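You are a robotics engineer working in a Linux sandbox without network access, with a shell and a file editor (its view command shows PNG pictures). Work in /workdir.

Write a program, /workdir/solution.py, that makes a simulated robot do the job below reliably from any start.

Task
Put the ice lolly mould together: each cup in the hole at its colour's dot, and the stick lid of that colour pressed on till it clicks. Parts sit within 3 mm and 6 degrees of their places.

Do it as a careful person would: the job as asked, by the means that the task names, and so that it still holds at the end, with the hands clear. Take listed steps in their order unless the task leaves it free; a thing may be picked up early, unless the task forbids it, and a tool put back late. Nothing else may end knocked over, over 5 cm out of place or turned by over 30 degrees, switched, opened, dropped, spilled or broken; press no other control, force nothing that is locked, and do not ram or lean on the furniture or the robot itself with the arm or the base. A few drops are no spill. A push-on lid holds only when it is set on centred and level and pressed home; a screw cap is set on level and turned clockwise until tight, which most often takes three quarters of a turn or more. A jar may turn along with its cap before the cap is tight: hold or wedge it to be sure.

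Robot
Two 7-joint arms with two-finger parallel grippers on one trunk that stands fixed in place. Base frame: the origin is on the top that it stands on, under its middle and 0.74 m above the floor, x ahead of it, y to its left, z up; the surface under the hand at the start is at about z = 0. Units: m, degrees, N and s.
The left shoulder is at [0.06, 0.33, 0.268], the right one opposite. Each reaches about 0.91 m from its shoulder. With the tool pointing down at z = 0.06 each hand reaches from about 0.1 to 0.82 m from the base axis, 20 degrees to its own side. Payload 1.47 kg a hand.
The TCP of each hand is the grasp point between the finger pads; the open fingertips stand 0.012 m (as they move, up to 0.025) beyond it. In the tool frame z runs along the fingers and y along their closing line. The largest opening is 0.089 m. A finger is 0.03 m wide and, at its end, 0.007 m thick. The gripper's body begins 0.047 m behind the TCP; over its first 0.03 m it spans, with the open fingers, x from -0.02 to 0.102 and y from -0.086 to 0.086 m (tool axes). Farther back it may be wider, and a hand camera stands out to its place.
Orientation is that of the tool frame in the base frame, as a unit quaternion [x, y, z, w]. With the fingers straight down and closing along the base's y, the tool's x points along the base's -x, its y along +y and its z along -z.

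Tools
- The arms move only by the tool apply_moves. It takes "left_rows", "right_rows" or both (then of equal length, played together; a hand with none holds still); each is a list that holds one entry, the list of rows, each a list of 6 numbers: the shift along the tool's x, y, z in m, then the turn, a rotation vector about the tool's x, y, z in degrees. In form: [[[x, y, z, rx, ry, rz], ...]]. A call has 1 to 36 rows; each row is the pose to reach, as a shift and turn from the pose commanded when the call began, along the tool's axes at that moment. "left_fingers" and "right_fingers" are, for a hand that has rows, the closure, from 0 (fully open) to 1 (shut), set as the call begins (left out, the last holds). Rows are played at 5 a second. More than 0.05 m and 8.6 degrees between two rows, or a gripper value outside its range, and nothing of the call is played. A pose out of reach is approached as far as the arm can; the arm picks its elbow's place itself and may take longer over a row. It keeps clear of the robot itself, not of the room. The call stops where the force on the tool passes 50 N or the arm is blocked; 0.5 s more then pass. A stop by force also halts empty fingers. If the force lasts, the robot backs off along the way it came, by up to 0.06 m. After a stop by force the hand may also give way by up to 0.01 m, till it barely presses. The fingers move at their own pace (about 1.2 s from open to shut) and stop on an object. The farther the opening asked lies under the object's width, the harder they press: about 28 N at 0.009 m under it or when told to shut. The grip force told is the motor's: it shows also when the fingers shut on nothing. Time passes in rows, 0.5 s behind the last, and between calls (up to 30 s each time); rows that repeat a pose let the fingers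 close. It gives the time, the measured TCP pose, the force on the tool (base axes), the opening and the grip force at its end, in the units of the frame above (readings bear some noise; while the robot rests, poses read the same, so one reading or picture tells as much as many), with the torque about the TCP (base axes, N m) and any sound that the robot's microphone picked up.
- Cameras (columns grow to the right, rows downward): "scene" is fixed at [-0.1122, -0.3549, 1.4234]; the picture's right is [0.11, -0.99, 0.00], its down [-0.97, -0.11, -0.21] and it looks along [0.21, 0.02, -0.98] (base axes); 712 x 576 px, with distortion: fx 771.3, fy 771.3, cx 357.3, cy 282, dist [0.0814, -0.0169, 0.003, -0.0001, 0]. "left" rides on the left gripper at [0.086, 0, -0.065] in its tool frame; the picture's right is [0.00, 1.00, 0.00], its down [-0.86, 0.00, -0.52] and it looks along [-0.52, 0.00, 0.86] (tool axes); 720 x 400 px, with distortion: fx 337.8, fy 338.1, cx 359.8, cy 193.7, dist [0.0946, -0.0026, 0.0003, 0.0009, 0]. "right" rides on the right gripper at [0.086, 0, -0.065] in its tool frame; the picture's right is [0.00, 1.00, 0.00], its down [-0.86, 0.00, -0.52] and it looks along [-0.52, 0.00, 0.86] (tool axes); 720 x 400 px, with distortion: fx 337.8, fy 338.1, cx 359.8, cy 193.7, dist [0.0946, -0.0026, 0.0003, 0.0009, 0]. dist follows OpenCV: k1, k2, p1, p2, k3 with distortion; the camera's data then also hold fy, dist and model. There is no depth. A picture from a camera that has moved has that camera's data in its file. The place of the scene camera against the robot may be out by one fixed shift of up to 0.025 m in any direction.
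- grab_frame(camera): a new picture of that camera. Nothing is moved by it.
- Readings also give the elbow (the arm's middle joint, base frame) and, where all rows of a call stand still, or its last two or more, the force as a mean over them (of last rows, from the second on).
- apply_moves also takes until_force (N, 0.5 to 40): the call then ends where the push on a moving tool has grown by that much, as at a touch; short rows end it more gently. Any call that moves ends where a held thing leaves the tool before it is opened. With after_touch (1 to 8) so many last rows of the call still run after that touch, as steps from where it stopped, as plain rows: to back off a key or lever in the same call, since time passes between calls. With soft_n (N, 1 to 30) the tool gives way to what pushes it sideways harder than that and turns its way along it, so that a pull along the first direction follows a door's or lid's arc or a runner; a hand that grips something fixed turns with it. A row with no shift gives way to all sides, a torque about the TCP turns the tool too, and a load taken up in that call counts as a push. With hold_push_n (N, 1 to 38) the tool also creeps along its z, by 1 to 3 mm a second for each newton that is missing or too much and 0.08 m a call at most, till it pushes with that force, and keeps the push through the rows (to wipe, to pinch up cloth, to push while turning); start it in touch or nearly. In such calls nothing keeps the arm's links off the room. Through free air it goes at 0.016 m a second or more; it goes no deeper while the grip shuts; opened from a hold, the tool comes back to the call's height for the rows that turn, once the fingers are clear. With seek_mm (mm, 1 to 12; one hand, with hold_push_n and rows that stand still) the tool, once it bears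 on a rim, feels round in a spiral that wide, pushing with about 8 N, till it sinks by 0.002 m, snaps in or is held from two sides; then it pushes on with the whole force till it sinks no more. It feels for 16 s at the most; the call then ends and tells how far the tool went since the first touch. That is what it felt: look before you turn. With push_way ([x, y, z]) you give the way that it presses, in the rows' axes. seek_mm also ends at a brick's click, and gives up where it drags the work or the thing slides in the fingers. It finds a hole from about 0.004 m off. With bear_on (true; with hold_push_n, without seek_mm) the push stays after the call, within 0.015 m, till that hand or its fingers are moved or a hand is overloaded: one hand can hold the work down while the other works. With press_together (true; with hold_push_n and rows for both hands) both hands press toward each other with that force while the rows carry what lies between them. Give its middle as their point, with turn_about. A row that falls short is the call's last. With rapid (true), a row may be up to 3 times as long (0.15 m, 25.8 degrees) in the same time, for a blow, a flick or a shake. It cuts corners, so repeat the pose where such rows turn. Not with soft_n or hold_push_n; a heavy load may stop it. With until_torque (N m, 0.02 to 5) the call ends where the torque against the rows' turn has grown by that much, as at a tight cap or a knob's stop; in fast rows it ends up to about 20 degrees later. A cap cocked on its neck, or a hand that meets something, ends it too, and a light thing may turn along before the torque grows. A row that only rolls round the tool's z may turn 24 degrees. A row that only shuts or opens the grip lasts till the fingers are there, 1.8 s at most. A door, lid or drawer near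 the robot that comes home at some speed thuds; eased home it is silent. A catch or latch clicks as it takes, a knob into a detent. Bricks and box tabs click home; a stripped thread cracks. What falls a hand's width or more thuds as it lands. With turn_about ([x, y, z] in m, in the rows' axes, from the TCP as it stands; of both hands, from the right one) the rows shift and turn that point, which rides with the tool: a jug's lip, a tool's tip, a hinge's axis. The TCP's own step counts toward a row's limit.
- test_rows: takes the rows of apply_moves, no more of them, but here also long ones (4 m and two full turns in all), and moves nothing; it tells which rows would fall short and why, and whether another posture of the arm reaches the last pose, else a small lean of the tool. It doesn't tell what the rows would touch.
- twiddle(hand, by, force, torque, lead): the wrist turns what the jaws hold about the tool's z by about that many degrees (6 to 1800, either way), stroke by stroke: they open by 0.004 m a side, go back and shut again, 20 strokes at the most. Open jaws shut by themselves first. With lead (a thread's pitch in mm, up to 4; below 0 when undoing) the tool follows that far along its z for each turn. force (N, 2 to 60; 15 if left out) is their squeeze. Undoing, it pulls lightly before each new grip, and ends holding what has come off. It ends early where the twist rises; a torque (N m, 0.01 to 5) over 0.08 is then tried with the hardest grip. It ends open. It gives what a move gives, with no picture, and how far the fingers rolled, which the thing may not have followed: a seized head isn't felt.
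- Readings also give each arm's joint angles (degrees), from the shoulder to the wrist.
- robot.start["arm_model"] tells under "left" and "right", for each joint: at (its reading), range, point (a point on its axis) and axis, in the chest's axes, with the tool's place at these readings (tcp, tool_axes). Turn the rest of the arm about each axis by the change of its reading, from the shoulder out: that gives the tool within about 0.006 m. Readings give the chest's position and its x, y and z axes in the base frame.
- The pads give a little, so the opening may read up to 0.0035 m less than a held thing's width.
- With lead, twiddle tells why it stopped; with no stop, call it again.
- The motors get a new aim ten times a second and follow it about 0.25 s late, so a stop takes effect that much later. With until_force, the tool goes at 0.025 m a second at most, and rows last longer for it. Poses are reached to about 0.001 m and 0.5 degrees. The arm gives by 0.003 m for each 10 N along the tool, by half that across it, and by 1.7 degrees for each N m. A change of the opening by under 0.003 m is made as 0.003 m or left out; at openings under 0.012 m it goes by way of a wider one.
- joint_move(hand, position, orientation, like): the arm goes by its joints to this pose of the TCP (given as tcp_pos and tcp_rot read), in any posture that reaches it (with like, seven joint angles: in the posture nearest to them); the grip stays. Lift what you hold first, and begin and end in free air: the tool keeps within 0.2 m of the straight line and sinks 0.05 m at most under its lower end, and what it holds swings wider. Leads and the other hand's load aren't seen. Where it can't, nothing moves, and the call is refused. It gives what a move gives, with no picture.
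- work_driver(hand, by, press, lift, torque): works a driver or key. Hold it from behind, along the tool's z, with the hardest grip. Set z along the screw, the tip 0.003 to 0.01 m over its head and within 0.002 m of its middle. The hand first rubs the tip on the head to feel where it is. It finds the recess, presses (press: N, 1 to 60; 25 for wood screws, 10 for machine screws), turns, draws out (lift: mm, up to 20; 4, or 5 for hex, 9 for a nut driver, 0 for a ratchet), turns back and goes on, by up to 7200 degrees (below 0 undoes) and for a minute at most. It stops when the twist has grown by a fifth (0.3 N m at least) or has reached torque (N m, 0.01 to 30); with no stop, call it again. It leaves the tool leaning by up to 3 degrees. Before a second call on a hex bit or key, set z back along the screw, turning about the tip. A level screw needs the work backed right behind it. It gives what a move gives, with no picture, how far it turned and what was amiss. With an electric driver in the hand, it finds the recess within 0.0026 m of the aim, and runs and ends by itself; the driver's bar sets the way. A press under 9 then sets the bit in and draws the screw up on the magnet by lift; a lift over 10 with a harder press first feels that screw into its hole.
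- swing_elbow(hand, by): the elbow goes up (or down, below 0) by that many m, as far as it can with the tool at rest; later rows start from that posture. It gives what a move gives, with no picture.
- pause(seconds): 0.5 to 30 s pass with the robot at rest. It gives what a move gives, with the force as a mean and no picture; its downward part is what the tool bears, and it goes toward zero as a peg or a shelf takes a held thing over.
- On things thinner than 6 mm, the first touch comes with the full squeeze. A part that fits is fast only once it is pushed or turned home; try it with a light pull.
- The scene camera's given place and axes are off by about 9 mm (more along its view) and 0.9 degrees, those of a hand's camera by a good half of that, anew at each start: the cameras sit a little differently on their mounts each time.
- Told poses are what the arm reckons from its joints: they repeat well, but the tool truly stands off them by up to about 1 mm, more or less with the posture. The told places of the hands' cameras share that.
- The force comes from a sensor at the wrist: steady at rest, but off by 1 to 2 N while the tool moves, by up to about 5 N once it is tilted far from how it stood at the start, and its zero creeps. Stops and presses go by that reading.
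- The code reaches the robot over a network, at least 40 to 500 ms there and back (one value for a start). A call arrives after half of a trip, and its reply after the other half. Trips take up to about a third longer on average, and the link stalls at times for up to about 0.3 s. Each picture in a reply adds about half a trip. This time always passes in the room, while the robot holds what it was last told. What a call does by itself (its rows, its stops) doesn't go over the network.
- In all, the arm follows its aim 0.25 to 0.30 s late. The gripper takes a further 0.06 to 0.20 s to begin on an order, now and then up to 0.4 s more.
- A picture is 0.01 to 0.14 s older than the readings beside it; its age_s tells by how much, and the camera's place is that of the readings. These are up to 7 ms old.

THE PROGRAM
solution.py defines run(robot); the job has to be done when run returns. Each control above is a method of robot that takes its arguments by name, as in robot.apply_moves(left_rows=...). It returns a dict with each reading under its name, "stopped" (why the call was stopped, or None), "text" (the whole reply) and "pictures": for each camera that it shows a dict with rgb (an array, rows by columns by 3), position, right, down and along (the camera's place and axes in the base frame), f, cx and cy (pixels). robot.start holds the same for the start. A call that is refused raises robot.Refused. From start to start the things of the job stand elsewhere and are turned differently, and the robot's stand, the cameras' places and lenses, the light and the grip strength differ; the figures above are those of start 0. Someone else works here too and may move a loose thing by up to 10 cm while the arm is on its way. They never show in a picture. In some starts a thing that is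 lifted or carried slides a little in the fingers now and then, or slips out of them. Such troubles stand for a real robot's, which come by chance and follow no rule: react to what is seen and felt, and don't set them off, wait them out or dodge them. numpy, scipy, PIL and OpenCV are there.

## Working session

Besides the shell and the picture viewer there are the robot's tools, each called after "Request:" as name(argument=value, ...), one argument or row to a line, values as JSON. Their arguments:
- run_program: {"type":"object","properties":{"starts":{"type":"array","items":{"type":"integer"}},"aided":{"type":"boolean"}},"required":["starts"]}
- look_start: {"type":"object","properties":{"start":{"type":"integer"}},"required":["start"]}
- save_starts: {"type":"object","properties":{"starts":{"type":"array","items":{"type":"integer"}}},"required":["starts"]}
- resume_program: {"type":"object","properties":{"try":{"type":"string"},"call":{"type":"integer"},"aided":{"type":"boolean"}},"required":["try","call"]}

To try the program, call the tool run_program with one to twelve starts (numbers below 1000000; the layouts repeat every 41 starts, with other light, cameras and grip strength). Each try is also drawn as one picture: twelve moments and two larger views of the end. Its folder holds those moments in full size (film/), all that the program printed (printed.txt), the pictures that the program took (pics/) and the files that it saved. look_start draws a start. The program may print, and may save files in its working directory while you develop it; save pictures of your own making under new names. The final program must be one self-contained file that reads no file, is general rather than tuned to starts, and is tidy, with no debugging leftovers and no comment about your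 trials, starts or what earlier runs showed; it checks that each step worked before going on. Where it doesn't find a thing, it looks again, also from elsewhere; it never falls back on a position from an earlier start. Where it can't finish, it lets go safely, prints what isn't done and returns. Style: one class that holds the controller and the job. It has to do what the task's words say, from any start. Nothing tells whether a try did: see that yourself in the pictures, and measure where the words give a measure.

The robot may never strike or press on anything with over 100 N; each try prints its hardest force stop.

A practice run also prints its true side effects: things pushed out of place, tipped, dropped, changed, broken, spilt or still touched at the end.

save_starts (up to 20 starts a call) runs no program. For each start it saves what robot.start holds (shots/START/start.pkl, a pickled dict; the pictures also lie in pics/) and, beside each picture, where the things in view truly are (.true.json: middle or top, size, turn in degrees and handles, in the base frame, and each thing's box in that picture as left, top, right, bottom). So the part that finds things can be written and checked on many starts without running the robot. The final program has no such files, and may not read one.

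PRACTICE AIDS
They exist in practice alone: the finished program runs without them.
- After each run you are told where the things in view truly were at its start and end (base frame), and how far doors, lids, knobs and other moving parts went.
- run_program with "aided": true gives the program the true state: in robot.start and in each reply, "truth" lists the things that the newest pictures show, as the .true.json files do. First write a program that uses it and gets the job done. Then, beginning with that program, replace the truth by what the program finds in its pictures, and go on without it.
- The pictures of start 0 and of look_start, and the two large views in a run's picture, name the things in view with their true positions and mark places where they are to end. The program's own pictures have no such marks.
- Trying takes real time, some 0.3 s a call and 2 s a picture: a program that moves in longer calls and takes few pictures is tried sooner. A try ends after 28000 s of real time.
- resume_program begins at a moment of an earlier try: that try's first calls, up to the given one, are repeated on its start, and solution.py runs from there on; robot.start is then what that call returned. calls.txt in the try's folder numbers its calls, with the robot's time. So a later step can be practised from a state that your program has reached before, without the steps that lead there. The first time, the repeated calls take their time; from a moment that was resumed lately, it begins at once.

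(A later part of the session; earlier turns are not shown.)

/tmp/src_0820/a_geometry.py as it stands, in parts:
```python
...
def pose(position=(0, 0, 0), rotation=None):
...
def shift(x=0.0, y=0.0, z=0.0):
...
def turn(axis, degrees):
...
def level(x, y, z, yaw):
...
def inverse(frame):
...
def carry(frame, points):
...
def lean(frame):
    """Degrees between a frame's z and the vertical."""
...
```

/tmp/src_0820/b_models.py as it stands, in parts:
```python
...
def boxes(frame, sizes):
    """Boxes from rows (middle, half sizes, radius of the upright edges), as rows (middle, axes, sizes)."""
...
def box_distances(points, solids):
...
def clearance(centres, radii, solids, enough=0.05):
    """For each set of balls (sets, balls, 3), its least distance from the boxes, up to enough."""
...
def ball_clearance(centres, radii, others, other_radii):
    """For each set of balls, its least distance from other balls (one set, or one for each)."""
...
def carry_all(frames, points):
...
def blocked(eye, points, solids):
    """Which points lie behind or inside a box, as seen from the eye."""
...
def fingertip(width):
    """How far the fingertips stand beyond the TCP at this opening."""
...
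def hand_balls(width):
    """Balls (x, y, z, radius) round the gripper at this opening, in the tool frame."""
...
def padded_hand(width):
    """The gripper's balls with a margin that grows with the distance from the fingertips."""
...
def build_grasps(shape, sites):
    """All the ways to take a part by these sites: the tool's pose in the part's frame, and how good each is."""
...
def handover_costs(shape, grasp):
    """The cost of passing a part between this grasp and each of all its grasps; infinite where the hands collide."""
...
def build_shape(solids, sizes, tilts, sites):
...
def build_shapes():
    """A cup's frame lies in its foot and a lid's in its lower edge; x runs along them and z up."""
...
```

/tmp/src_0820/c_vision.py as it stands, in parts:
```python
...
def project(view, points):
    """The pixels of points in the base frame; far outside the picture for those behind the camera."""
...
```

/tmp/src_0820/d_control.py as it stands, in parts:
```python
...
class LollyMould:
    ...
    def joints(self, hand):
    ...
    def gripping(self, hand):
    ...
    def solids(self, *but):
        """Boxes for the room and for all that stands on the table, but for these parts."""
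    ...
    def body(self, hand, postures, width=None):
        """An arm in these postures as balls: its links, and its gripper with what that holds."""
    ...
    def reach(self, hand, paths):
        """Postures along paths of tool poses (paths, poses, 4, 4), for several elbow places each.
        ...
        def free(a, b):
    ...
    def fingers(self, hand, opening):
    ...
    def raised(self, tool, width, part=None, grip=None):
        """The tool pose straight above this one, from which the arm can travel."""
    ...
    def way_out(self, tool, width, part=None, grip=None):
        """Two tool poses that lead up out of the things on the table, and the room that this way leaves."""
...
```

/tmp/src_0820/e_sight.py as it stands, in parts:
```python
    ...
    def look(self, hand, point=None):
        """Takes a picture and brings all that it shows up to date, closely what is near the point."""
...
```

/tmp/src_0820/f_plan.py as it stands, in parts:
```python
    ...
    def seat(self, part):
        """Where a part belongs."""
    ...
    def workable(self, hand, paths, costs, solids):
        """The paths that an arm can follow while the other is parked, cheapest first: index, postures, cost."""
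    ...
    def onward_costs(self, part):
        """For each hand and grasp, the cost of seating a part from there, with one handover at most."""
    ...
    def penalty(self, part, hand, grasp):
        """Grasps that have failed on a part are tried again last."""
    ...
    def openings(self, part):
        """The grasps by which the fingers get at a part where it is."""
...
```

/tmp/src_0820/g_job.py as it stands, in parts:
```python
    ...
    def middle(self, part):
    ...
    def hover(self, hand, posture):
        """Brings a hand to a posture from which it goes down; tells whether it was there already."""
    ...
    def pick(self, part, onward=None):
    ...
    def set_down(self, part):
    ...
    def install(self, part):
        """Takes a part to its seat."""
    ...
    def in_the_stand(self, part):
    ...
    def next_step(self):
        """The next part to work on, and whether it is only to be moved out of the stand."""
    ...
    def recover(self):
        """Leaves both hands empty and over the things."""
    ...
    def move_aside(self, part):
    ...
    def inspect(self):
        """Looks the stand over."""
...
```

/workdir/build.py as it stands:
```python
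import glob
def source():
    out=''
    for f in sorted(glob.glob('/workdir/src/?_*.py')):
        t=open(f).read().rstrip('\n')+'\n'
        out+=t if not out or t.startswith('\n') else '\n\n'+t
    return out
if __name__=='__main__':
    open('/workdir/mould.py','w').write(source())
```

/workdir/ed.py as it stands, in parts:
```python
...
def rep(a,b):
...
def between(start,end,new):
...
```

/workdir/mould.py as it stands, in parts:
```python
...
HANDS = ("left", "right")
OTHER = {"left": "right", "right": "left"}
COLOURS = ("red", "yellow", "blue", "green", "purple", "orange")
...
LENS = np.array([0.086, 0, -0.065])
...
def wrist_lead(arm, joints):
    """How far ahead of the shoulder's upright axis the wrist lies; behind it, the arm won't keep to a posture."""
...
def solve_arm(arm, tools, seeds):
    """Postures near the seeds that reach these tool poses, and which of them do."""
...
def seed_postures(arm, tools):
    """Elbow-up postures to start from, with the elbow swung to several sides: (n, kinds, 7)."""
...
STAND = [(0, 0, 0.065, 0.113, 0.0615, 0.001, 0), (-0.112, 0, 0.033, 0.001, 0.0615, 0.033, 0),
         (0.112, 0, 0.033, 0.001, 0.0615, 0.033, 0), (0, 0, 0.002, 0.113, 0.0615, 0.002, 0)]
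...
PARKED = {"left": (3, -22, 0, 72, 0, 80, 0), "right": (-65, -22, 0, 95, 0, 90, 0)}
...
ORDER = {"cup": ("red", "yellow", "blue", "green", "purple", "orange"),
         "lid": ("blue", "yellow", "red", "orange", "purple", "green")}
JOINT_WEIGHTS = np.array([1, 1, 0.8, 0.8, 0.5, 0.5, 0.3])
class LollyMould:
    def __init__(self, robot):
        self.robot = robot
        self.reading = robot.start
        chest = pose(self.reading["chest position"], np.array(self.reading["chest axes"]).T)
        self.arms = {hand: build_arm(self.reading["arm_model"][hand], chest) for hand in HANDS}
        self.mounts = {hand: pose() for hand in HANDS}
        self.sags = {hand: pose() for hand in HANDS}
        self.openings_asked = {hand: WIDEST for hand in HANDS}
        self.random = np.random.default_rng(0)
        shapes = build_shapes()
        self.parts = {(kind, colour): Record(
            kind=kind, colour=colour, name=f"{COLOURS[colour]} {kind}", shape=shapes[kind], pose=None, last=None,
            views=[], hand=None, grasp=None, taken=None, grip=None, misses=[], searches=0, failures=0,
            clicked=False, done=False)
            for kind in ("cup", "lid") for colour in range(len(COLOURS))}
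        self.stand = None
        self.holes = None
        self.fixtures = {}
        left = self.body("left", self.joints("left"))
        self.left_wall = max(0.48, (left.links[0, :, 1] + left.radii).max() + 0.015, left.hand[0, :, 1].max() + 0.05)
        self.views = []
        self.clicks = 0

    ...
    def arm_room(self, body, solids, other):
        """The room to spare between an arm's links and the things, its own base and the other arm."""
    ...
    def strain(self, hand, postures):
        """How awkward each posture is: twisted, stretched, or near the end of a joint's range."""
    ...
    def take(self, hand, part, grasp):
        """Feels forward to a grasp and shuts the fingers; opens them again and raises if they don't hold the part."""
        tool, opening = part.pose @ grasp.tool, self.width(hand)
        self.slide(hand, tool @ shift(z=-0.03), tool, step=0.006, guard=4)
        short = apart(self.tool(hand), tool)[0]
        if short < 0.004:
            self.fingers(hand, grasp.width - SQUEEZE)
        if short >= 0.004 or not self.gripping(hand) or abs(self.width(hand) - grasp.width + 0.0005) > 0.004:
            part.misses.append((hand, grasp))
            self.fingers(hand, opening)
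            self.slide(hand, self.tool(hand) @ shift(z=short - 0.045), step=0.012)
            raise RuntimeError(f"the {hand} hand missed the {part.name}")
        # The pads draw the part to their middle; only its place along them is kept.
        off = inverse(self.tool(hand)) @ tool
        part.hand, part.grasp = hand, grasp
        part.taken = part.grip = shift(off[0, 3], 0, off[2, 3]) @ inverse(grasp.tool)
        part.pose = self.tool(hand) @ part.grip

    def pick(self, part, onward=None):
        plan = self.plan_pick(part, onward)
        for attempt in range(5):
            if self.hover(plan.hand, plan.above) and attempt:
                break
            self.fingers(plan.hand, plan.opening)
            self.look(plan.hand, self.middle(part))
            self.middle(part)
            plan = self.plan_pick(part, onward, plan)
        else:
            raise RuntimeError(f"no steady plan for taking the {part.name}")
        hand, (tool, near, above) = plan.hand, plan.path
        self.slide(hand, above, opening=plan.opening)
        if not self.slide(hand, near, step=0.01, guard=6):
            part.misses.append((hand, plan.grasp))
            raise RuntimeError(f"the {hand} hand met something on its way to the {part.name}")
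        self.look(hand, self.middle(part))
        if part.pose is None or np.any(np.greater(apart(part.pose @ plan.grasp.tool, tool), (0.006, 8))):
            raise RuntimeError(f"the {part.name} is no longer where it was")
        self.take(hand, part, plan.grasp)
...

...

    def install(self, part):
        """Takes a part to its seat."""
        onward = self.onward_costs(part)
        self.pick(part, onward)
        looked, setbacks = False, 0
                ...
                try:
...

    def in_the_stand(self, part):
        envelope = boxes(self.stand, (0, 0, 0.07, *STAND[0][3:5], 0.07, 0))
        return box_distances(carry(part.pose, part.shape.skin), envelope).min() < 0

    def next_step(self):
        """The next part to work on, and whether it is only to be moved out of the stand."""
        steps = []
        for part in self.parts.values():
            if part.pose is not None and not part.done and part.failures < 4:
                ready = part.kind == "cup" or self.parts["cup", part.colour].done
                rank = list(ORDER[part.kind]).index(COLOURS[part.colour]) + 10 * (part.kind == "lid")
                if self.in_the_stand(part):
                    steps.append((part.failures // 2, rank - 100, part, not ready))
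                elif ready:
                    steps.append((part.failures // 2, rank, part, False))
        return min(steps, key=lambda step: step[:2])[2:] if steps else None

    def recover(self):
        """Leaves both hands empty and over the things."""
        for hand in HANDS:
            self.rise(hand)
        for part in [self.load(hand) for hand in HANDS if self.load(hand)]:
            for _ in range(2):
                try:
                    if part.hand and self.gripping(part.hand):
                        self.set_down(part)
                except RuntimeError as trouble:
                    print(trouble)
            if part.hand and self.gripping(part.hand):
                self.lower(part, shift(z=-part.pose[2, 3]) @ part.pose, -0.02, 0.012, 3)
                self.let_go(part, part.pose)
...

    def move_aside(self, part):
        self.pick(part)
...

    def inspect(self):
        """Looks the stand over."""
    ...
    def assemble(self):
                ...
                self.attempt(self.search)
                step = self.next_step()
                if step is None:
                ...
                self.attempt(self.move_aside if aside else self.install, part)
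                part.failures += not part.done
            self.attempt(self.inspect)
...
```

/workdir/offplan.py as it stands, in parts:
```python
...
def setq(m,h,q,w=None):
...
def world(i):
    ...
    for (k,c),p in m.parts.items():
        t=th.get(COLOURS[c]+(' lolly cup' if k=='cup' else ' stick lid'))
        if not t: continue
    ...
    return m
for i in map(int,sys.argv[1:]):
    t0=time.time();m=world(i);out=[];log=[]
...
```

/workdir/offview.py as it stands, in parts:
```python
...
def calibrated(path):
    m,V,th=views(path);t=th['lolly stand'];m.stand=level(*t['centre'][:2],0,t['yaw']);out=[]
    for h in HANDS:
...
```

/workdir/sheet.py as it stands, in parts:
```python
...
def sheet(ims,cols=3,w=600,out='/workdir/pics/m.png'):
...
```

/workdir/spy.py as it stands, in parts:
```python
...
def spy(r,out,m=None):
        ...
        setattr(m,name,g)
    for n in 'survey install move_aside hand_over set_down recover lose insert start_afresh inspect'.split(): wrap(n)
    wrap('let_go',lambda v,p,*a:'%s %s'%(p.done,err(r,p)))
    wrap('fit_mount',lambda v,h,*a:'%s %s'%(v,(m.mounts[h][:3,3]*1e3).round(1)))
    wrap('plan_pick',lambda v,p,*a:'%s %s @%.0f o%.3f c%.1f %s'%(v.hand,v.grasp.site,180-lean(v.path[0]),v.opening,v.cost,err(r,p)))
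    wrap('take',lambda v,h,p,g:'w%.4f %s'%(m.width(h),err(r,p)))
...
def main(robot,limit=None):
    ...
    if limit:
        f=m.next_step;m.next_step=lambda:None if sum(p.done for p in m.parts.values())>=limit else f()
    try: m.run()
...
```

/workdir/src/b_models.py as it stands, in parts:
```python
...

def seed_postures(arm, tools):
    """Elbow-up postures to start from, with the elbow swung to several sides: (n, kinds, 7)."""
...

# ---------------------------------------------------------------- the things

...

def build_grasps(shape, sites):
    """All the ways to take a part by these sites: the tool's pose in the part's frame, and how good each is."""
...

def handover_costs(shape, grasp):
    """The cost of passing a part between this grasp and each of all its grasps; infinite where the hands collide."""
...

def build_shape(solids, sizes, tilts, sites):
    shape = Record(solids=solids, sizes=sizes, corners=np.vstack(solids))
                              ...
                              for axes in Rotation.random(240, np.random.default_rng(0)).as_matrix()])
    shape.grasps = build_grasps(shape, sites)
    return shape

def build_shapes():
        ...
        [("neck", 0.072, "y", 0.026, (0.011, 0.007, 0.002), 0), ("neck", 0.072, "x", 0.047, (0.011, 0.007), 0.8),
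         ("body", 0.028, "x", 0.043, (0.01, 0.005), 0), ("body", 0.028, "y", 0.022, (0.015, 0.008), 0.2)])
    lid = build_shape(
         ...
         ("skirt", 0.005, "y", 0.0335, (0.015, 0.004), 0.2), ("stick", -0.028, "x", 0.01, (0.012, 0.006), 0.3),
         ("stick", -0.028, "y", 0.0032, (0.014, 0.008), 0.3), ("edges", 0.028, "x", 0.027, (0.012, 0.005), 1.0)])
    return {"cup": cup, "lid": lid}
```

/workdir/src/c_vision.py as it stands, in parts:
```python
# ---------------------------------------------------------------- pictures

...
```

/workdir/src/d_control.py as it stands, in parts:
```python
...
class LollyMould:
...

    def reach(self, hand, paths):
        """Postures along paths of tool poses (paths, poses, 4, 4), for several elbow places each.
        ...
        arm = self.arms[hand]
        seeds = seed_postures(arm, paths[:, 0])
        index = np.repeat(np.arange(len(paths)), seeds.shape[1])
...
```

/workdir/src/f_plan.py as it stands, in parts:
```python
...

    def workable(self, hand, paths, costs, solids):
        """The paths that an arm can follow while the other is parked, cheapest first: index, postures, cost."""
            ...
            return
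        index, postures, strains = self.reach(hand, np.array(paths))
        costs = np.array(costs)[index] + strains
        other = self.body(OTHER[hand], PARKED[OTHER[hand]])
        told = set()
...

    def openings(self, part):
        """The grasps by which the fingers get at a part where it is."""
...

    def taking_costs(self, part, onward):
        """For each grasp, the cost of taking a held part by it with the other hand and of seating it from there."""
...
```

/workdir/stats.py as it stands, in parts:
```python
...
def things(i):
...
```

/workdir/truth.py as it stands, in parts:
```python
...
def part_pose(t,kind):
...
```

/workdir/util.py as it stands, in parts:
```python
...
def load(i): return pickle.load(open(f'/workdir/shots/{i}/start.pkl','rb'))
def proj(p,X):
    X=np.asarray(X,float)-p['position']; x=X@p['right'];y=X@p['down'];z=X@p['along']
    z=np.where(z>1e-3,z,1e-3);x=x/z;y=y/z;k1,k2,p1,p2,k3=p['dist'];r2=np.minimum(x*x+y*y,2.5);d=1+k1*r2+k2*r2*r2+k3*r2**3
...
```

View /workdir/runs/017_start3/film.png

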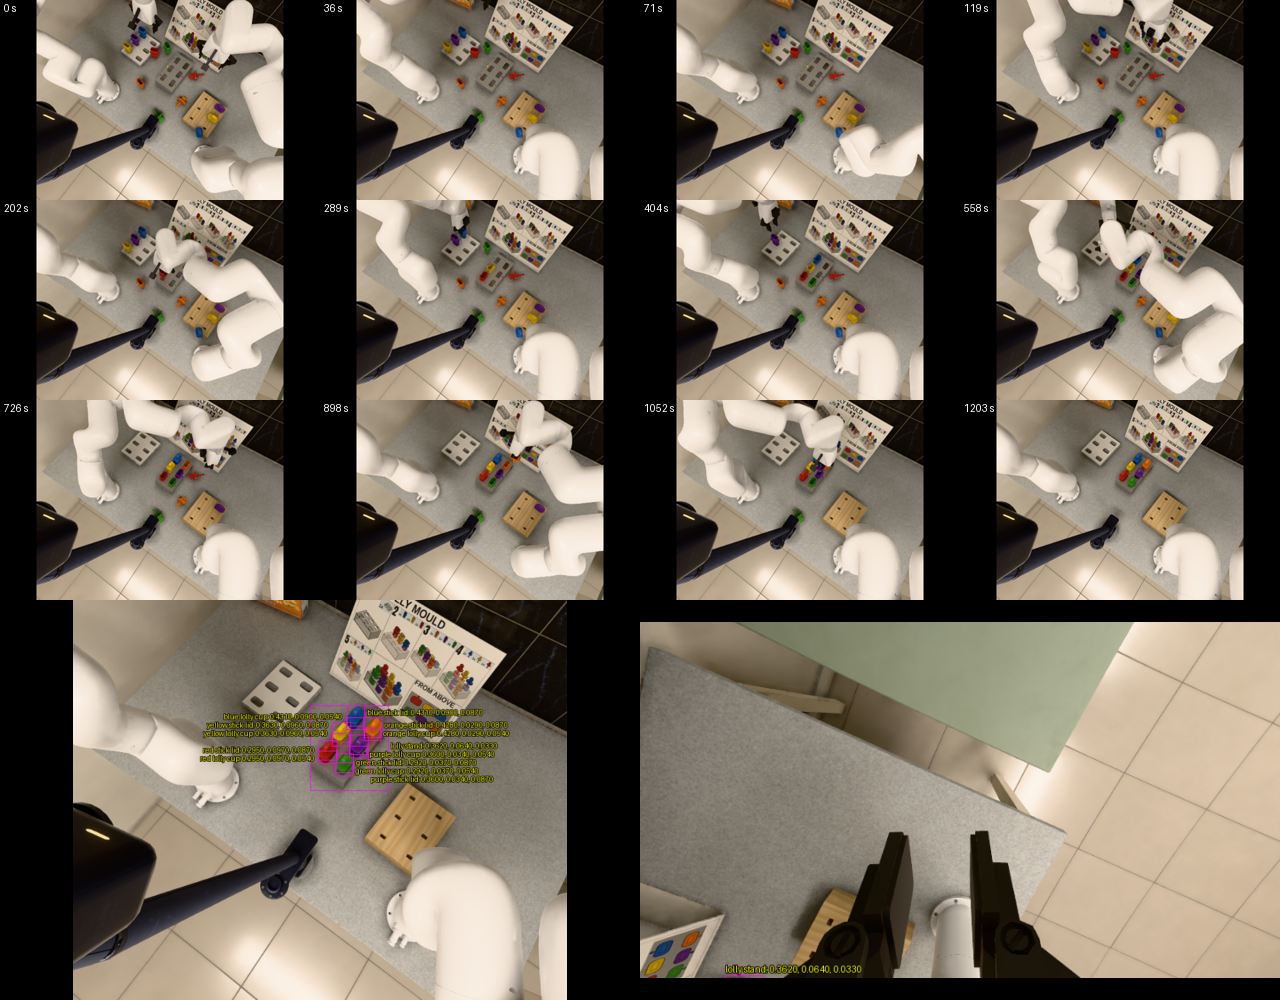

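```bash
cd /workdir && cat util.py | head -30; cat sheet.py; cat > hard.py <<'E'
import sys
from offview import *
from stats import things
from util import load
from sheet import sheet
ims=[]
for a in sys.argv[1:]:
    i,name=a.split(':');i=int(i);th=things(i);t=[v for k,v in th.items() if k.startswith(name.split('_')[0]) and name.split('_')[1] in k][0]
    p=load(i)['pictures']['scene'];v=Record(camera=pose(p['position'],np.c_[p['right'],p['down'],p['along']]),focal=np.array([p['f']]*2),middle=np.array([p['cx'],p['cy']]),dist=np.array(p.get('dist',np.zeros(5))))
    c=project(v,t['centre']);k=3.0;M=np.array([[k,0,210-k*c[0]],[0,k,210-k*c[1]]]);im=cv2.warpAffine(p['rgb'],M,(420,420),flags=cv2.INTER_CUBIC)[...,::-1].copy()
    cv2.putText(im,a,(5,20),0,.7,(0,255,255),2);ims.append(im);s=th['lolly stand']
    print(a,t['centre'],t['yaw'],t['tilt'],'in stand frame',carry(inverse(level(*s['centre'][:2],0,s['yaw'])),t['centre']).round(3),'stand',s['centre'],s['yaw'])
sheet(ims,3,420)
E
python hard.py 2:green_lid 17:orange_lid 20:orange_lid 27:green_lid 31:blue_lid 5:yellow_cup
```

```text
import json,pickle,numpy as np,cv2
from stats import things
def load(i): return pickle.load(open(f'/workdir/shots/{i}/start.pkl','rb'))
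def proj(p,X):
    X=np.asarray(X,float)-p['position']; x=X@p['right'];y=X@p['down'];z=X@p['along']
    z=np.where(z>1e-3,z,1e-3);x=x/z;y=y/z;k1,k2,p1,p2,k3=p['dist'];r2=np.minimum(x*x+y*y,2.5);d=1+k1*r2+k2*r2*r2+k3*r2**3
    return np.stack([p['cx']+p['f']*(x*d+2*p1*x*y+p2*(r2+2*x*x)),p['cy']+p['fy']*(y*d+p1*(r2+2*y*y)+2*p2*x*y)],-1)
def ortho(p,z=0,res=0.003,xr=(-.2,.9),yr=(-1,1.)):
    xs=np.arange(xr[1],xr[0],-res);ys=np.arange(yr[1],yr[0],-res)
    X=np.stack(list(np.meshgrid(xs,ys,indexing='ij'))+[np.full((len(xs),len(ys)),z)],-1)
    uv=proj(p,X).astype(np.float32)
    return cv2.remap(np.ascontiguousarray(p['rgb'][...,::-1]),uv[...,0],uv[...,1],cv2.INTER_LINEAR)
import sys,glob,cv2,numpy as np
def sheet(ims,cols=3,w=600,out='/workdir/pics/m.png'):
    ims=[cv2.resize(i,(w,int(w*i.shape[0]/i.shape[1])),interpolation=cv2.INTER_AREA) if i.shape[1]!=w else i for i in ims]
    while len(ims)%cols: ims.append(ims[0]*0)
    cv2.imwrite(out,np.vstack([np.hstack(ims[i:i+cols]) for i in range(0,len(ims),cols)]))
if __name__=='__main__':
    ims=[]
    for a in sys.argv[1:]:
        d,*ns=a.split(':')
        fs=[f for f in sorted(glob.glob(f'/workdir/runs/{d}/pics/*.png')) if '000_' not in f]
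        if ns: lo,hi=map(int,ns[0].split('-'));fs=[f for f in fs if lo<=int(f.split('/')[-1].split('_')[0])<=hi]
        for f in fs:
            im=cv2.imread(f);cv2.putText(im,f.split('/')[-1][:-4],(5,20),0,.7,(255,255,0),2);ims.append(im)
    sheet(ims,3 if len(ims)>4 else 2,600 if len(ims)>4 else 720)
2:green_lid [0.182, -0.32, 0.02] -62.0 108 in stand frame [ 0.097 -0.193  0.02 ] stand [0.31, -0.146, 0.033] -63.0
17:orange_lid [0.309, -0.231, 0.035] -69.0 117 in stand frame [-0.018  0.057  0.035] stand [0.284, -0.177, 0.033] -173.0
20:orange_lid [0.244, -0.174, 0.025] 134.0 108 in stand frame [0.019 0.062 0.025] stand [0.271, -0.115, 0.033] 172.0
27:green_lid [0.236, -0.191, 0.03] -71.0 117 in stand frame [-0.063  0.079  0.03 ] stand [0.273, -0.097, 0.033] 120.0
31:blue_lid [0.129, -0.228, 0.02] -78.0 108 in stand frame [-0.136 -0.385  0.02 ] stand [0.305, 0.141, 0.033] -6.0
5:yellow_cup [0.192, 0.356, 0.015] -63.0 82 in stand frame [0.044 0.333 0.015] stand [0.282, 0.032, 0.033] 23.0
```

View /workdir/pics/m.png

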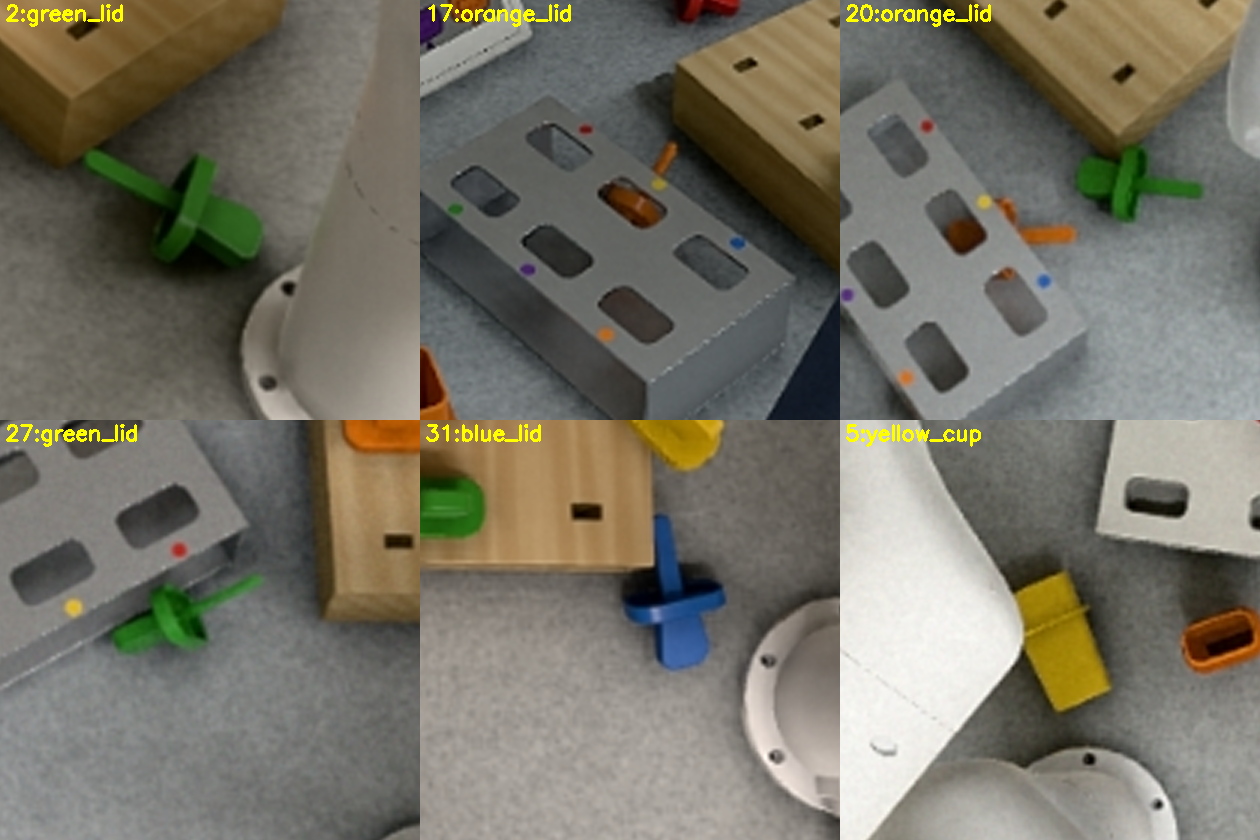

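```bash
cd /workdir && sed -i 's/^for i in map(int,sys.argv\[1:\]):/for i in map(int,sys.argv[1:] if __name__=="__main__" else []):/' offplan.py && cat > diag.py <<'E'
from offplan import *
CASES={2:('lid','green',1),17:('lid','orange',0),20:('lid','orange',0),27:('lid','green',0),31:('lid','blue',1),5:('cup','yellow',1),32:('lid','green',1),3:('lid','green',1)}
def case(i,alt=None):
    m=world(i)
    for h in HANDS: setq(m,h,PARKED[h])
    k,c,late=CASES[i];p=m.parts[k,COLOURS.index(c)]
    if late:
        for q in m.parts.values():
            if q is not p and (q.kind=='cup' or k=='lid'): q.pose=m.seat(q);q.done=True
    t=things(i)[c+(' lolly cup' if k=='cup' else ' stick lid')]
    if alt is not None: p.pose=part_pose(t,k)[alt]
    return m,p
if __name__=='__main__':
  for i,alt in ((2,0),(2,1),(31,0),(31,1),(5,0),(5,1),(17,2),(17,3),(20,0),(20,1),(27,2),(27,3)):
    m,p=case(i,alt);O=list(m.openings(p));S=m.solids(p);s='%d/%d z%s n%d'%(i,alt,p.pose[:3,2],len(O))
    for h in HANDS:
        if not O: break
        idx,Q,st=m.reach(h,np.array([o.path for o in O]));other=m.body(OTHER[h],PARKED[OTHER[h]]);best=None
        for j,q in zip(idx,Q):
            b=m.body(h,q,O[j].opening);mv,wr,ba=b.order>1,b.order>5,b.order<3;L,R=b.links[:,mv],b.radii[mv]
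            t=np.array([clearance(L,R+.012,S),ball_clearance(b.links[:,wr],b.radii[wr]+.02,b.links[:,ba],b.radii[ba]),ball_clearance(b.hand,b.sizes+.012,b.links[:,ba],b.radii[ba]),ball_clearance(L,R+.03,other.links,other.radii),ball_clearance(L,R+.02,other.hand,other.sizes),ball_clearance(b.hand,b.sizes+.02,other.links,other.radii)]).min(1)
            if best is None or t.min()>best[0].min(): best=t,O[j].grasp.site,180-lean(O[j].path[0])
        s+=' | %s ik%d'%(h[0],len(set(idx)))+(' %s %s@%.0f'%((np.minimum(best[0],.099)*1e3).astype(int),*best[1:]) if best else '')
    print(s)
  print({k:len(v.shape.grasps) for k,v in m.parts.items() if k[1]==0})
E
python diag.py
```

```text
2/0 z[-0.84 -0.45 -0.31] n34 | l ik23 [ 44  99  99 -34  99 -45] skirt@27 | r ik1 [44 31  0 99 99 99] skirt@27
2/1 z[ 0.84  0.45 -0.31] n38 | l ik24 [ 44  99  99 -22  99 -40] stick@33 | r ik2 [44  9 -2 99 99 99] stick@33
31/0 z[-0.93 -0.2  -0.31] n18 | l ik18 [-43  99  99  14  99 -56] skirt@63 | r ik0
31/1 z[ 0.93  0.2  -0.31] n24 | l ik24 [-25  99  99  -2  99 -45] stick@57 | r ik0
5/0 z[-0.88 -0.45  0.14] n17 | l ik3 [41 56 62 99 99 99] body@23 | r ik9 [ 50  99  99 -25  99 -11] body@7
5/1 z[0.88 0.45 0.14] n16 | l ik1 [19 55 58 99 99 99] neck@37 | r ik7 [ 50  99  99 -53  99 -38] body@8
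17/2 z[ 0.32 -0.83 -0.45] n4 | l ik0 | r ik4 [50 99 99 99 99 99] handle@27
17/3 z[-0.32  0.83 -0.45] n12 | l ik4 [50 99 99 58 99 47] stick@3 | r ik12 [50 72 99 99 99 99] stick@3
20/0 z[ 0.68  0.66 -0.31] n14 | l ik14 [ 14  99  99 -62  99 -36] stick@12 | r ik0
20/1 z[-0.68 -0.66 -0.31] n4 | l ik4 [  -3   99   99 -102   99  -59] edges@18 | r ik0
27/2 z[ 0.29 -0.84 -0.45] n0
27/3 z[-0.29  0.84 -0.45] n12 | l ik10 [50 99 99 21 99 17] stick@12 | r ik4 [49 63 87 99 99 99] stick@48
{('cup', 0): 186, ('lid', 0): 414}
```

```bash
cd /workdir && cat > diag2.py <<'E'
from diag import *
import mould
print(load(0)['arm_model']['right']['range'])
rng=np.random.default_rng(0)
for i,alt,h in ((2,0,'right'),(31,0,'right'),(31,1,'right'),(5,0,'left'),(5,1,'left'),(20,0,'right')):
    m,p=case(i,alt);O=list(m.openings(p));S=m.solids(p);arm=m.arms[h];other=m.body(OTHER[h],PARKED[OTHER[h]])
    paths=np.array([o.path for o in O]);N=60;idx=np.repeat(np.arange(len(O)),N)
    Q=seed_postures(arm,paths[:,0])[:,0][idx]+rng.uniform(-1,1,(len(idx),7))*(70,30,70,10,180,60,0);Q=np.clip(Q,arm.low,arm.high)[:,None]
    cnt=[]
    for k in range(3):
        f,g=solve_arm(arm,paths[idx,k],Q[:,-1])
        if k: g&=np.abs(f-Q[:,-1]).max(1)<45
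        idx,Q=idx[g],np.concatenate([Q,f[:,None]],1)[g];cnt.append(len(set(idx)))
    Q=Q[:,1:];res=[]
    for j,q in zip(idx,Q):
        room=m.arm_room(m.body(h,q,O[j].opening),S,other).min()
        if room>0: res.append((m.strain(h,q).max(),O[j].grasp.site,180-lean(O[j].path[0]),room,q[0],wrist_lead(arm,q).min(),j))
    res.sort(key=lambda r:r[0]);print(i,alt,'options',len(O),cnt,'free',len({r[-1] for r in res}))
    for r in res[:2]: print('    strain %.2f %s@%.0f room %.3f'%r[:4],r[4].round(),'lead %.2f'%r[5])
E
python diag2.py
```

```text
[[-175.0, 175.0], [-116.0, 118.0], [-175.0, 175.0], [-3.0, 181.0], [-175.0, 175.0], [-95.0, 178.0], [-175.0, 175.0]]
2 0 options 34 [14, 14, 13] free 3
    strain 0.83 stick@3 room 0.001 [  75.  -26.  -48.  171.  139.  -30. -143.] lead 0.18
    strain 0.84 skirt@12 room 0.009 [ 113.  -34.  -85.  167.  128.  -44. -128.] lead 0.21
31 0 options 18 [11, 10, 9] free 0
31 1 options 24 [13, 11, 11] free 2
    strain 0.81 stick@33 room 0.010 [  90.  -49.  -75.  174.  -36.   67. -127.] lead 0.17
    strain 0.81 stick@33 room 0.010 [  90.  -49.  -75.  174.  -36.   67. -127.] lead 0.17
5 0 options 17 [12, 12, 12] free 4
    strain 0.01 body@38 room 0.010 [-19.   0.  -0. 159.   5.  59.   3.] lead 0.25
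    strain 0.01 body@38 room 0.010 [-19.   0.  -1. 159.   5.  59.   3.] lead 0.25
5 1 options 16 [7, 7, 7] free 3
    strain 0.01 neck@37 room 0.007 [-20.   0.   0. 157.   5.  60.   3.] lead 0.26
    strain 0.01 neck@37 room 0.007 [-21.   0.   1. 157.   5.  60.   3.] lead 0.26
20 0 options 14 [4, 4, 4] free 4
    strain 0.69 stick@12 room 0.030 [  80.  -14.  -30.  162.  155.  -20. -151.] lead 0.22
    strain 0.86 stick@12 room 0.006 [  18.  -12.   13.  161. -163.  -19.  -28.] lead 0.22
```

```bash
cd /workdir && cat > /tmp/e2.py <<'E'
from ed import *
between('def build_grasps(','def handover_costs','''def build_grasps(shape, sites, skews, pitch):
    """The ways to take a part by these sites: the tool's pose in the part's frame, and how good each is.

    A site is a name, a height, the axis along which the fingers close, the width there, how far the fingertips may
    reach past it, and a cost. With a skew the pads don't lie flat on the part, which then spans more than its width.
    """
    solids = boxes(pose(), shape.sizes)
    for site, angle, flip, (axis, skew) in product(sites, range(-180, 180, pitch), (0, 180), skews):
        name, height, closing, width, reaches, cost = site
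        for rank, reach in enumerate(reaches):
            tool = (shift(z=height) @ turn("z", 90 if closing == "x" else 0) @ turn("y", 180 + angle)
                    @ turn("z", flip) @ turn(axis, skew) @ shift(z=reach - fingertip(width)))
            for span in (width, width + 0.005, width + 0.011) if skew else (width,):
                balls = hand_balls(span + 0.006)
                if clearance(carry(tool, balls[:, :3])[None], balls[:, 3], solids)[0] > 0.0012:
                    final = name in ("neck", "handle") and abs(angle) <= 30
                    yield Record(site=name, tool=tool, width=width, span=span, final=final, handovers=None,
                                 cost=cost + 0.15 * rank + 0.02 * abs(skew) + 0.02 * abs(angle) * final)
                    break


''')
rep('def build_shape(solids, sizes, tilts, sites):','def build_shape(solids, sizes, tilts, sites, ends):')
rep('''    shape.grasps = build_grasps(shape, sites)
''','''    shape.grasps = list(build_grasps(shape, sites, [("x", 0)], 15))
    # Pinches are only good for getting a part out of a tight place.
    shape.pinches = [*build_grasps(shape, ends, [("x", 0)], 15), *build_grasps(
        shape, [(*site[:4], site[4][-1:], site[5]) for site in sites + ends],
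        [("x", -32), ("x", -16), ("x", 16), ("x", 32), ("z", -25), ("z", 25)], 20)]
''')
rep('''("body", 0.028, "y", 0.022, (0.015, 0.008), 0.2)])''','''("body", 0.028, "y", 0.022, (0.015, 0.008), 0.2)],
        [("foot", 0.002, "x", 0.04, (0.006,), 0.3), ("foot", 0.002, "y", 0.019, (0.008,), 0.3),
         ("rim", 0.086, "x", 0.047, (0.007,), 0.3), ("rim", 0.086, "y", 0.026, (0.007,), 0.3)])''')
rep('''("edges", 0.028, "x", 0.027, (0.012, 0.005), 1.0)])''','''("edges", 0.028, "x", 0.027, (0.012, 0.005), 1.0)],
        [("tip", -0.046, "x", 0.01, (0.006,), 0.5), ("tip", -0.046, "y", 0.0032, (0.008,), 0.5),
         ("top", 0.04, "x", 0.027, (0.005,), 0.8), ("top", 0.04, "y", 0.012, (0.008,), 0.5)])''')
between('def seed_postures(','# ---------------------------------------------------------------- the things','''def seed_postures(arm, tools, unusual):
    """Elbow-up postures to start from, with the elbow swung to several sides: (n, kinds, 7).

    The unusual ones, with the wrist turned over, get at things close to the arm's own base.
    """
    wrists = tools[:, :3, 3] - 0.24 * tools[:, :3, 2] - arm.points[0]
    bearing = -arm.side * np.degrees(np.arctan2(wrists[:, 1], wrists[:, 0]))
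    extent = np.clip(np.hypot(wrists[:, 0], wrists[:, 1]), 0.15, 0.7)
    shoulder, elbow = np.interp(extent, (0.15, 0.7), (-55, 45)), np.interp(extent, (0.15, 0.7), (168, 60))
    bends = [(0, 75), (-60, 50), (60, 50), (-140, -30), (140, -30)][:5 if unusual else 1]
    kinds = [np.c_[bearing + swing, shoulder, np.full(len(tools), -swing), elbow, np.tile((*bend, 0), (len(tools), 1))]
             for swing, bend in product((0, 35, -35, 70, -70), bends)]
    return np.stack(kinds, axis=1)


''')
rep('def reach(self, hand, paths):','def reach(self, hand, paths, unusual=False):')
rep('seeds = seed_postures(arm, paths[:, 0])','seeds = seed_postures(arm, paths[:, 0], unusual)')
rep('def workable(self, hand, paths, costs, solids):','def workable(self, hand, paths, costs, solids, unusual=False):')
rep('''        index, postures, strains = self.reach(hand, np.array(paths))
        costs = np.array(costs)[index] + strains
''','''        index, postures, strains = self.reach(hand, np.array(paths), unusual)
        moves = np.linalg.norm((postures[:, -1] - self.joints(hand)) * JOINT_WEIGHTS, axis=1)
        costs = np.array(costs)[index] + strains + 0.006 * np.minimum(moves, 50)
''')
between('    def openings(self','    def taking_costs','''    def openings(self, part, grasps):
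        """The ones of these grasps by which the fingers get at a part where it is."""
        solids = self.solids(part)
        for number, grasp in enumerate(grasps):
            tool = part.pose @ grasp.tool
            if lean(tool) < 116:
                continue
            shut = padded_hand(grasp.width)
            shut_room = clearance(carry(tool, shut[:, :3])[None], shut[:, 3], solids)[0]
            if shut_room < 0.0008:
                continue
            near = tool @ shift(z=-0.045)
            path = [tool, near, shift(z=0.03) @ self.raised(near, grasp.width)]
            track = np.array([between(tool, near, share) for share in (0, 0.25, 0.5, 0.75)]
                             + [between(*path[1:], share) for share in (0, 0.2, 0.4, 0.7, 1)])
            options = []
            for gap, cost in ((0.009, 0), (0.006, 0.1), (0.0035, 0.5)):
                balls = padded_hand(grasp.span + 2 * gap)
                room = min(shut_room, clearance(carry_all(track, balls[:, :3]), balls[:, 3], solids).min())
                if room > 0.0008:
                    options.append((cost + 150 * max(0.005 - room, 0), grasp.span + 2 * gap))
            if options:
                cost, opening = min(options)
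                hidden = blocked(carry(near, LENS), carry(part.pose, part.shape.filling), solids).mean()
                yield Record(number=number, grasp=grasp, path=path, opening=opening,
                             cost=cost + 0.012 * (180 - lean(tool)) + 0.8 * hidden)

    def best_pick(self, part, options, further, unusual, prefer):
        """The cheapest of these ways to take a part, given each hand's further costs for them; None if none works."""
        solids, picks = self.solids(part), []
        for hand in HANDS:
            costs = further[hand] + np.array([
                option.cost + self.penalty(part, hand, option.grasp)
                - 0.6 * bool(prefer and prefer.hand == hand and prefer.grasp is option.grasp) for option in options])
            usable = np.flatnonzero(np.isfinite(costs))
            for k, postures, cost in islice(self.workable(
                    hand, [options[k].path for k in usable], costs[usable], solids, unusual), 6):
                option = options[usable[k]]
                room = self.way_out(option.path[0], option.grasp.width, part, inverse(option.grasp.tool))[1]
                picks.append(Record(hand=hand, grasp=option.grasp, opening=option.opening, path=option.path,
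                                    above=postures[-1], cost=cost + 300 * max(-room - 0.0015, 0)))
                if room > -0.0015:
                    break
        return min(picks, key=lambda pick: pick.cost, default=None)

    def plan_pick(self, part, onward=None, prefer=None):
        """The best way to take a part: for seating it if the onward costs are given, else just to move it."""
        options = list(self.openings(part, part.shape.grasps + (part.shape.pinches if onward is None else [])))
        if onward is None:
            further = {hand: [option.grasp.cost for option in options] for hand in HANDS}
        else:
            further = {hand: [min(onward[hand][option.number], option.grasp.cost + np.min(
                handover_costs(part.shape, option.grasp) + onward[OTHER[hand]])) for option in options] for hand in HANDS}
        return self.best_pick(part, options, further, False, prefer) or self.best_pick(part, options, further, True, prefer)

''')
rep('''        if short >= 0.004 or not self.gripping(hand) or abs(self.width(hand) - grasp.width + 0.0005) > 0.004:''',
'''        if short >= 0.004 or not self.gripping(hand) or not grasp.width - 0.0045 < self.width(hand) < grasp.span + 0.0035:''')
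between('    def pick(self','        hand, (tool, near, above)','''    def pick(self, part, onward=None):
        plan = self.plan_pick(part, onward)
        for attempt in range(5):
            if plan is None:
                raise RuntimeError(f"no hand gets at the {part.name}")
            if self.hover(plan.hand, plan.above) and attempt:
                break
            self.fingers(plan.hand, plan.opening)
            self.look(plan.hand, self.middle(part))
            self.middle(part)
            plan = self.plan_pick(part, onward, plan)
        else:
            raise RuntimeError(f"no steady plan for taking the {part.name}")
''')
rep('''    def install(self, part):
        """Takes a part to its seat."""
        onward = self.onward_costs(part)
''','''    def install(self, part, onward):
        """Takes a part to its seat."""
''')
between('    def in_the_stand(self','    def recover(self','''    def in_the_stand(self, part):
        envelope = boxes(self.stand, (0, 0, 0.07, *STAND[0][3:5], 0.07, 0))
        return box_distances(carry(part.pose, part.shape.skin), envelope).min() < 0

    def ready(self, part):
        """Whether a part's seat is there and free."""
        seat = boxes(self.seat(part), part.shape.sizes)
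        return (part.kind == "cup" or self.parts["cup", part.colour].done) and not any(
            box_distances(carry(other.pose, other.shape.skin), seat).min() < 0.002
            for other in self.parts.values() if other is not part and other.pose is not None and not other.done)

    def next_part(self):
        """What lies in the stand comes first, then the cups and then the lids; what gave trouble waits a while."""
        def turn_of(part):
            group = 0 if self.in_the_stand(part) else 1 if part.kind == "cup" else 2
            return group, part.failures // 2, ORDER[part.kind].index(COLOURS[part.colour])

        return min((part for part in self.parts.values() if part.pose is not None and not part.done
                    and part.failures < 5 and (self.ready(part) or self.in_the_stand(part))), key=turn_of, default=None)

    def work_on(self, part):
        """Seats a part or, if that can't be done from where it lies, moves it to a free place."""
        onward = self.ready(part) and self.onward_costs(part)
        if onward and self.plan_pick(part, onward):
            self.install(part, onward)
        elif part.failures >= 2 or self.in_the_stand(part):
            self.pick(part)
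            self.set_down(part)

''')
between('    def move_aside(self','    def inspect(','')
between('''                step = self.next_step()''','''                part.failures +=''','''                part = self.next_part()
                if part is None:
                    break
                self.attempt(self.work_on, part)
''')
E
PYTHONPATH=. python /tmp/e2.py; python build.py; sed -i 's/ move_aside / work_on /; s/survey install/survey/; s/next_step/next_part/g' spy.py; sed -i "s/wrap('plan_pick',lambda v,p,\*a:'%s/wrap('plan_pick',lambda v,p,*a:v and '%s/" spy.py
cat > diag3.py <<'E'
from diag import *
t=time.time();S=build_shapes();print('build %.1f'%(time.time()-t),[(len(s.grasps),len(s.pinches)) for s in S.values()])
for i,alt in ((2,0),(2,1),(31,0),(31,1),(5,0),(5,1),(17,3),(20,0),(27,2),(27,3),(32,0),(32,1),(3,0),(3,1)):
    m,p=case(i,alt);s='%d/%d'%(i,alt)
    for on in (m.onward_costs(p),None):
        t=time.time();pk=m.plan_pick(p,on)
        s+=' | %.0fs '%(time.time()-t)+('none' if not pk else '%s %s@%.0f c%.1f %s %s'%(pk.hand[0],pk.grasp.site,180-lean(pk.path[0]),pk.cost,'' if any(pk.grasp is g for g in p.shape.grasps) else 'pinch',pk.above.round().astype(int)))
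    print(s)
E
python diag3.py
```

```text
build 2.4 [(186, 906), (414, 1436)]
2/0 | 1s r skirt@12 c3.3  [  77  -39  -43  153  157  -71 -154] | 1s r stick@51 c2.3 pinch [ 58 -29  11 158 -21  95 -98]
2/1 | 1s r stick@18 c3.6  [  80  -36  -47  152  158  -74 -156] | 1s r stick@32 c1.7 pinch [ -2 -38   0 156   0  94 154]
31/0 | 1s r skirt@12 c3.5  [ 114  -46  -44  153  160  -69 -103] | 1s r skirt@12 c1.5  [ 114  -46  -44  153  160  -69 -103]
31/1 | 1s r stick@33 c4.2  [  31   -4    0  143 -169  -73   13] | 1s r stick@32 c1.7 pinch [  54  -38   -2  155    4   94 -144]
5/0 | 0s l body@23 c3.2  [-18 -39  -1 155   3  86   8] | 0s l body@23 c1.4  [-18 -39  -1 155   3  86   8]
5/1 | 0s l neck@37 c5.2  [-20 -18  -1 143   3  92   5] | 0s l rim@37 c1.1 pinch [-20 -15  -1 140   3  92   5]
17/3 | 0s r stick@18 c3.3  [  6 -34  -6 154  15  66  64] | 1s l tip@3 c0.9 pinch [66 44  0 59  0 80 -3]
20/0 | 1s r stick@12 c3.9  [ 90 -41 -28 153 152 -56  36] | 1s r tip@18 c1.8 pinch [ 27 -42  -4 157  10  77 158]
27/2 | 0s none | 0s l stick@62 c2.3 pinch [  78   21   26  114  -69   85 -161]
27/3 | 0s r stick@12 c4.0  [ 69 -50 -20 160 -25  77 -44] | 1s r tip@33 c1.8 pinch [   1  -43  -11  162   22   77 -124]
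32/0 | 0s l stick@12 c2.7  [ 85  -2   0 124  -2  70  -7] | 1s l stick@12 c0.7  [ 85  -2   0 124  -2  70  -7]
32/1 | 0s l skirt@18 c2.8  [ 85   1   0 121  -2  76  -6] | 1s l skirt@18 c0.7  [ 85   1   0 121  -2  76  -6]
3/0 | 0s r stick@12 c2.8  [ 82  -7   0 129   1  69   5] | 1s r stick@12 c0.8  [ 82  -7   0 129   1  69   5]
3/1 | 0s r edges@18 c4.5  [ 81   0   0 121   2  76   5] | 1s l tip@20 c1.4 pinch [ 78   1   0 121  10  76 152]
```

```bash
cd /workdir && ls && wc -l src/*.py mould.py && cat solution.py && cat build.py
```

```text
__pycache__
build.py
cal0.py
calls.py
col0.py
dev.py
diag.py
diag2.py
diag3.py
ed.py
ex.py
g1.py
hard.py
kin0.py
mould.py
offparts.py
offplan.py
offview.py
ov.py
pic.py
pics
runs
shape0.py
shape1.py
sheet.py
shots
slips.py
solution.py
spy.py
src
start0
stats.py
t.py
truth.py
util.py
   113 src/a_geometry.py
   344 src/b_models.py
   431 src/c_vision.py
   287 src/d_control.py
   290 src/e_sight.py
   196 src/f_plan.py
   296 src/g_job.py
  1959 mould.py
  3916 total
import sys;sys.path.insert(0,'/workdir')
from spy import main
def run(robot): main(robot)
import glob
def source():
    out=''
    for f in sorted(glob.glob('/workdir/src/?_*.py')):
        t=open(f).read().rstrip('\n')+'\n'
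        out+=t if not out or t.startswith('\n') else '\n\n'+t
    return out
if __name__=='__main__':
    open('/workdir/mould.py','w').write(source())
```

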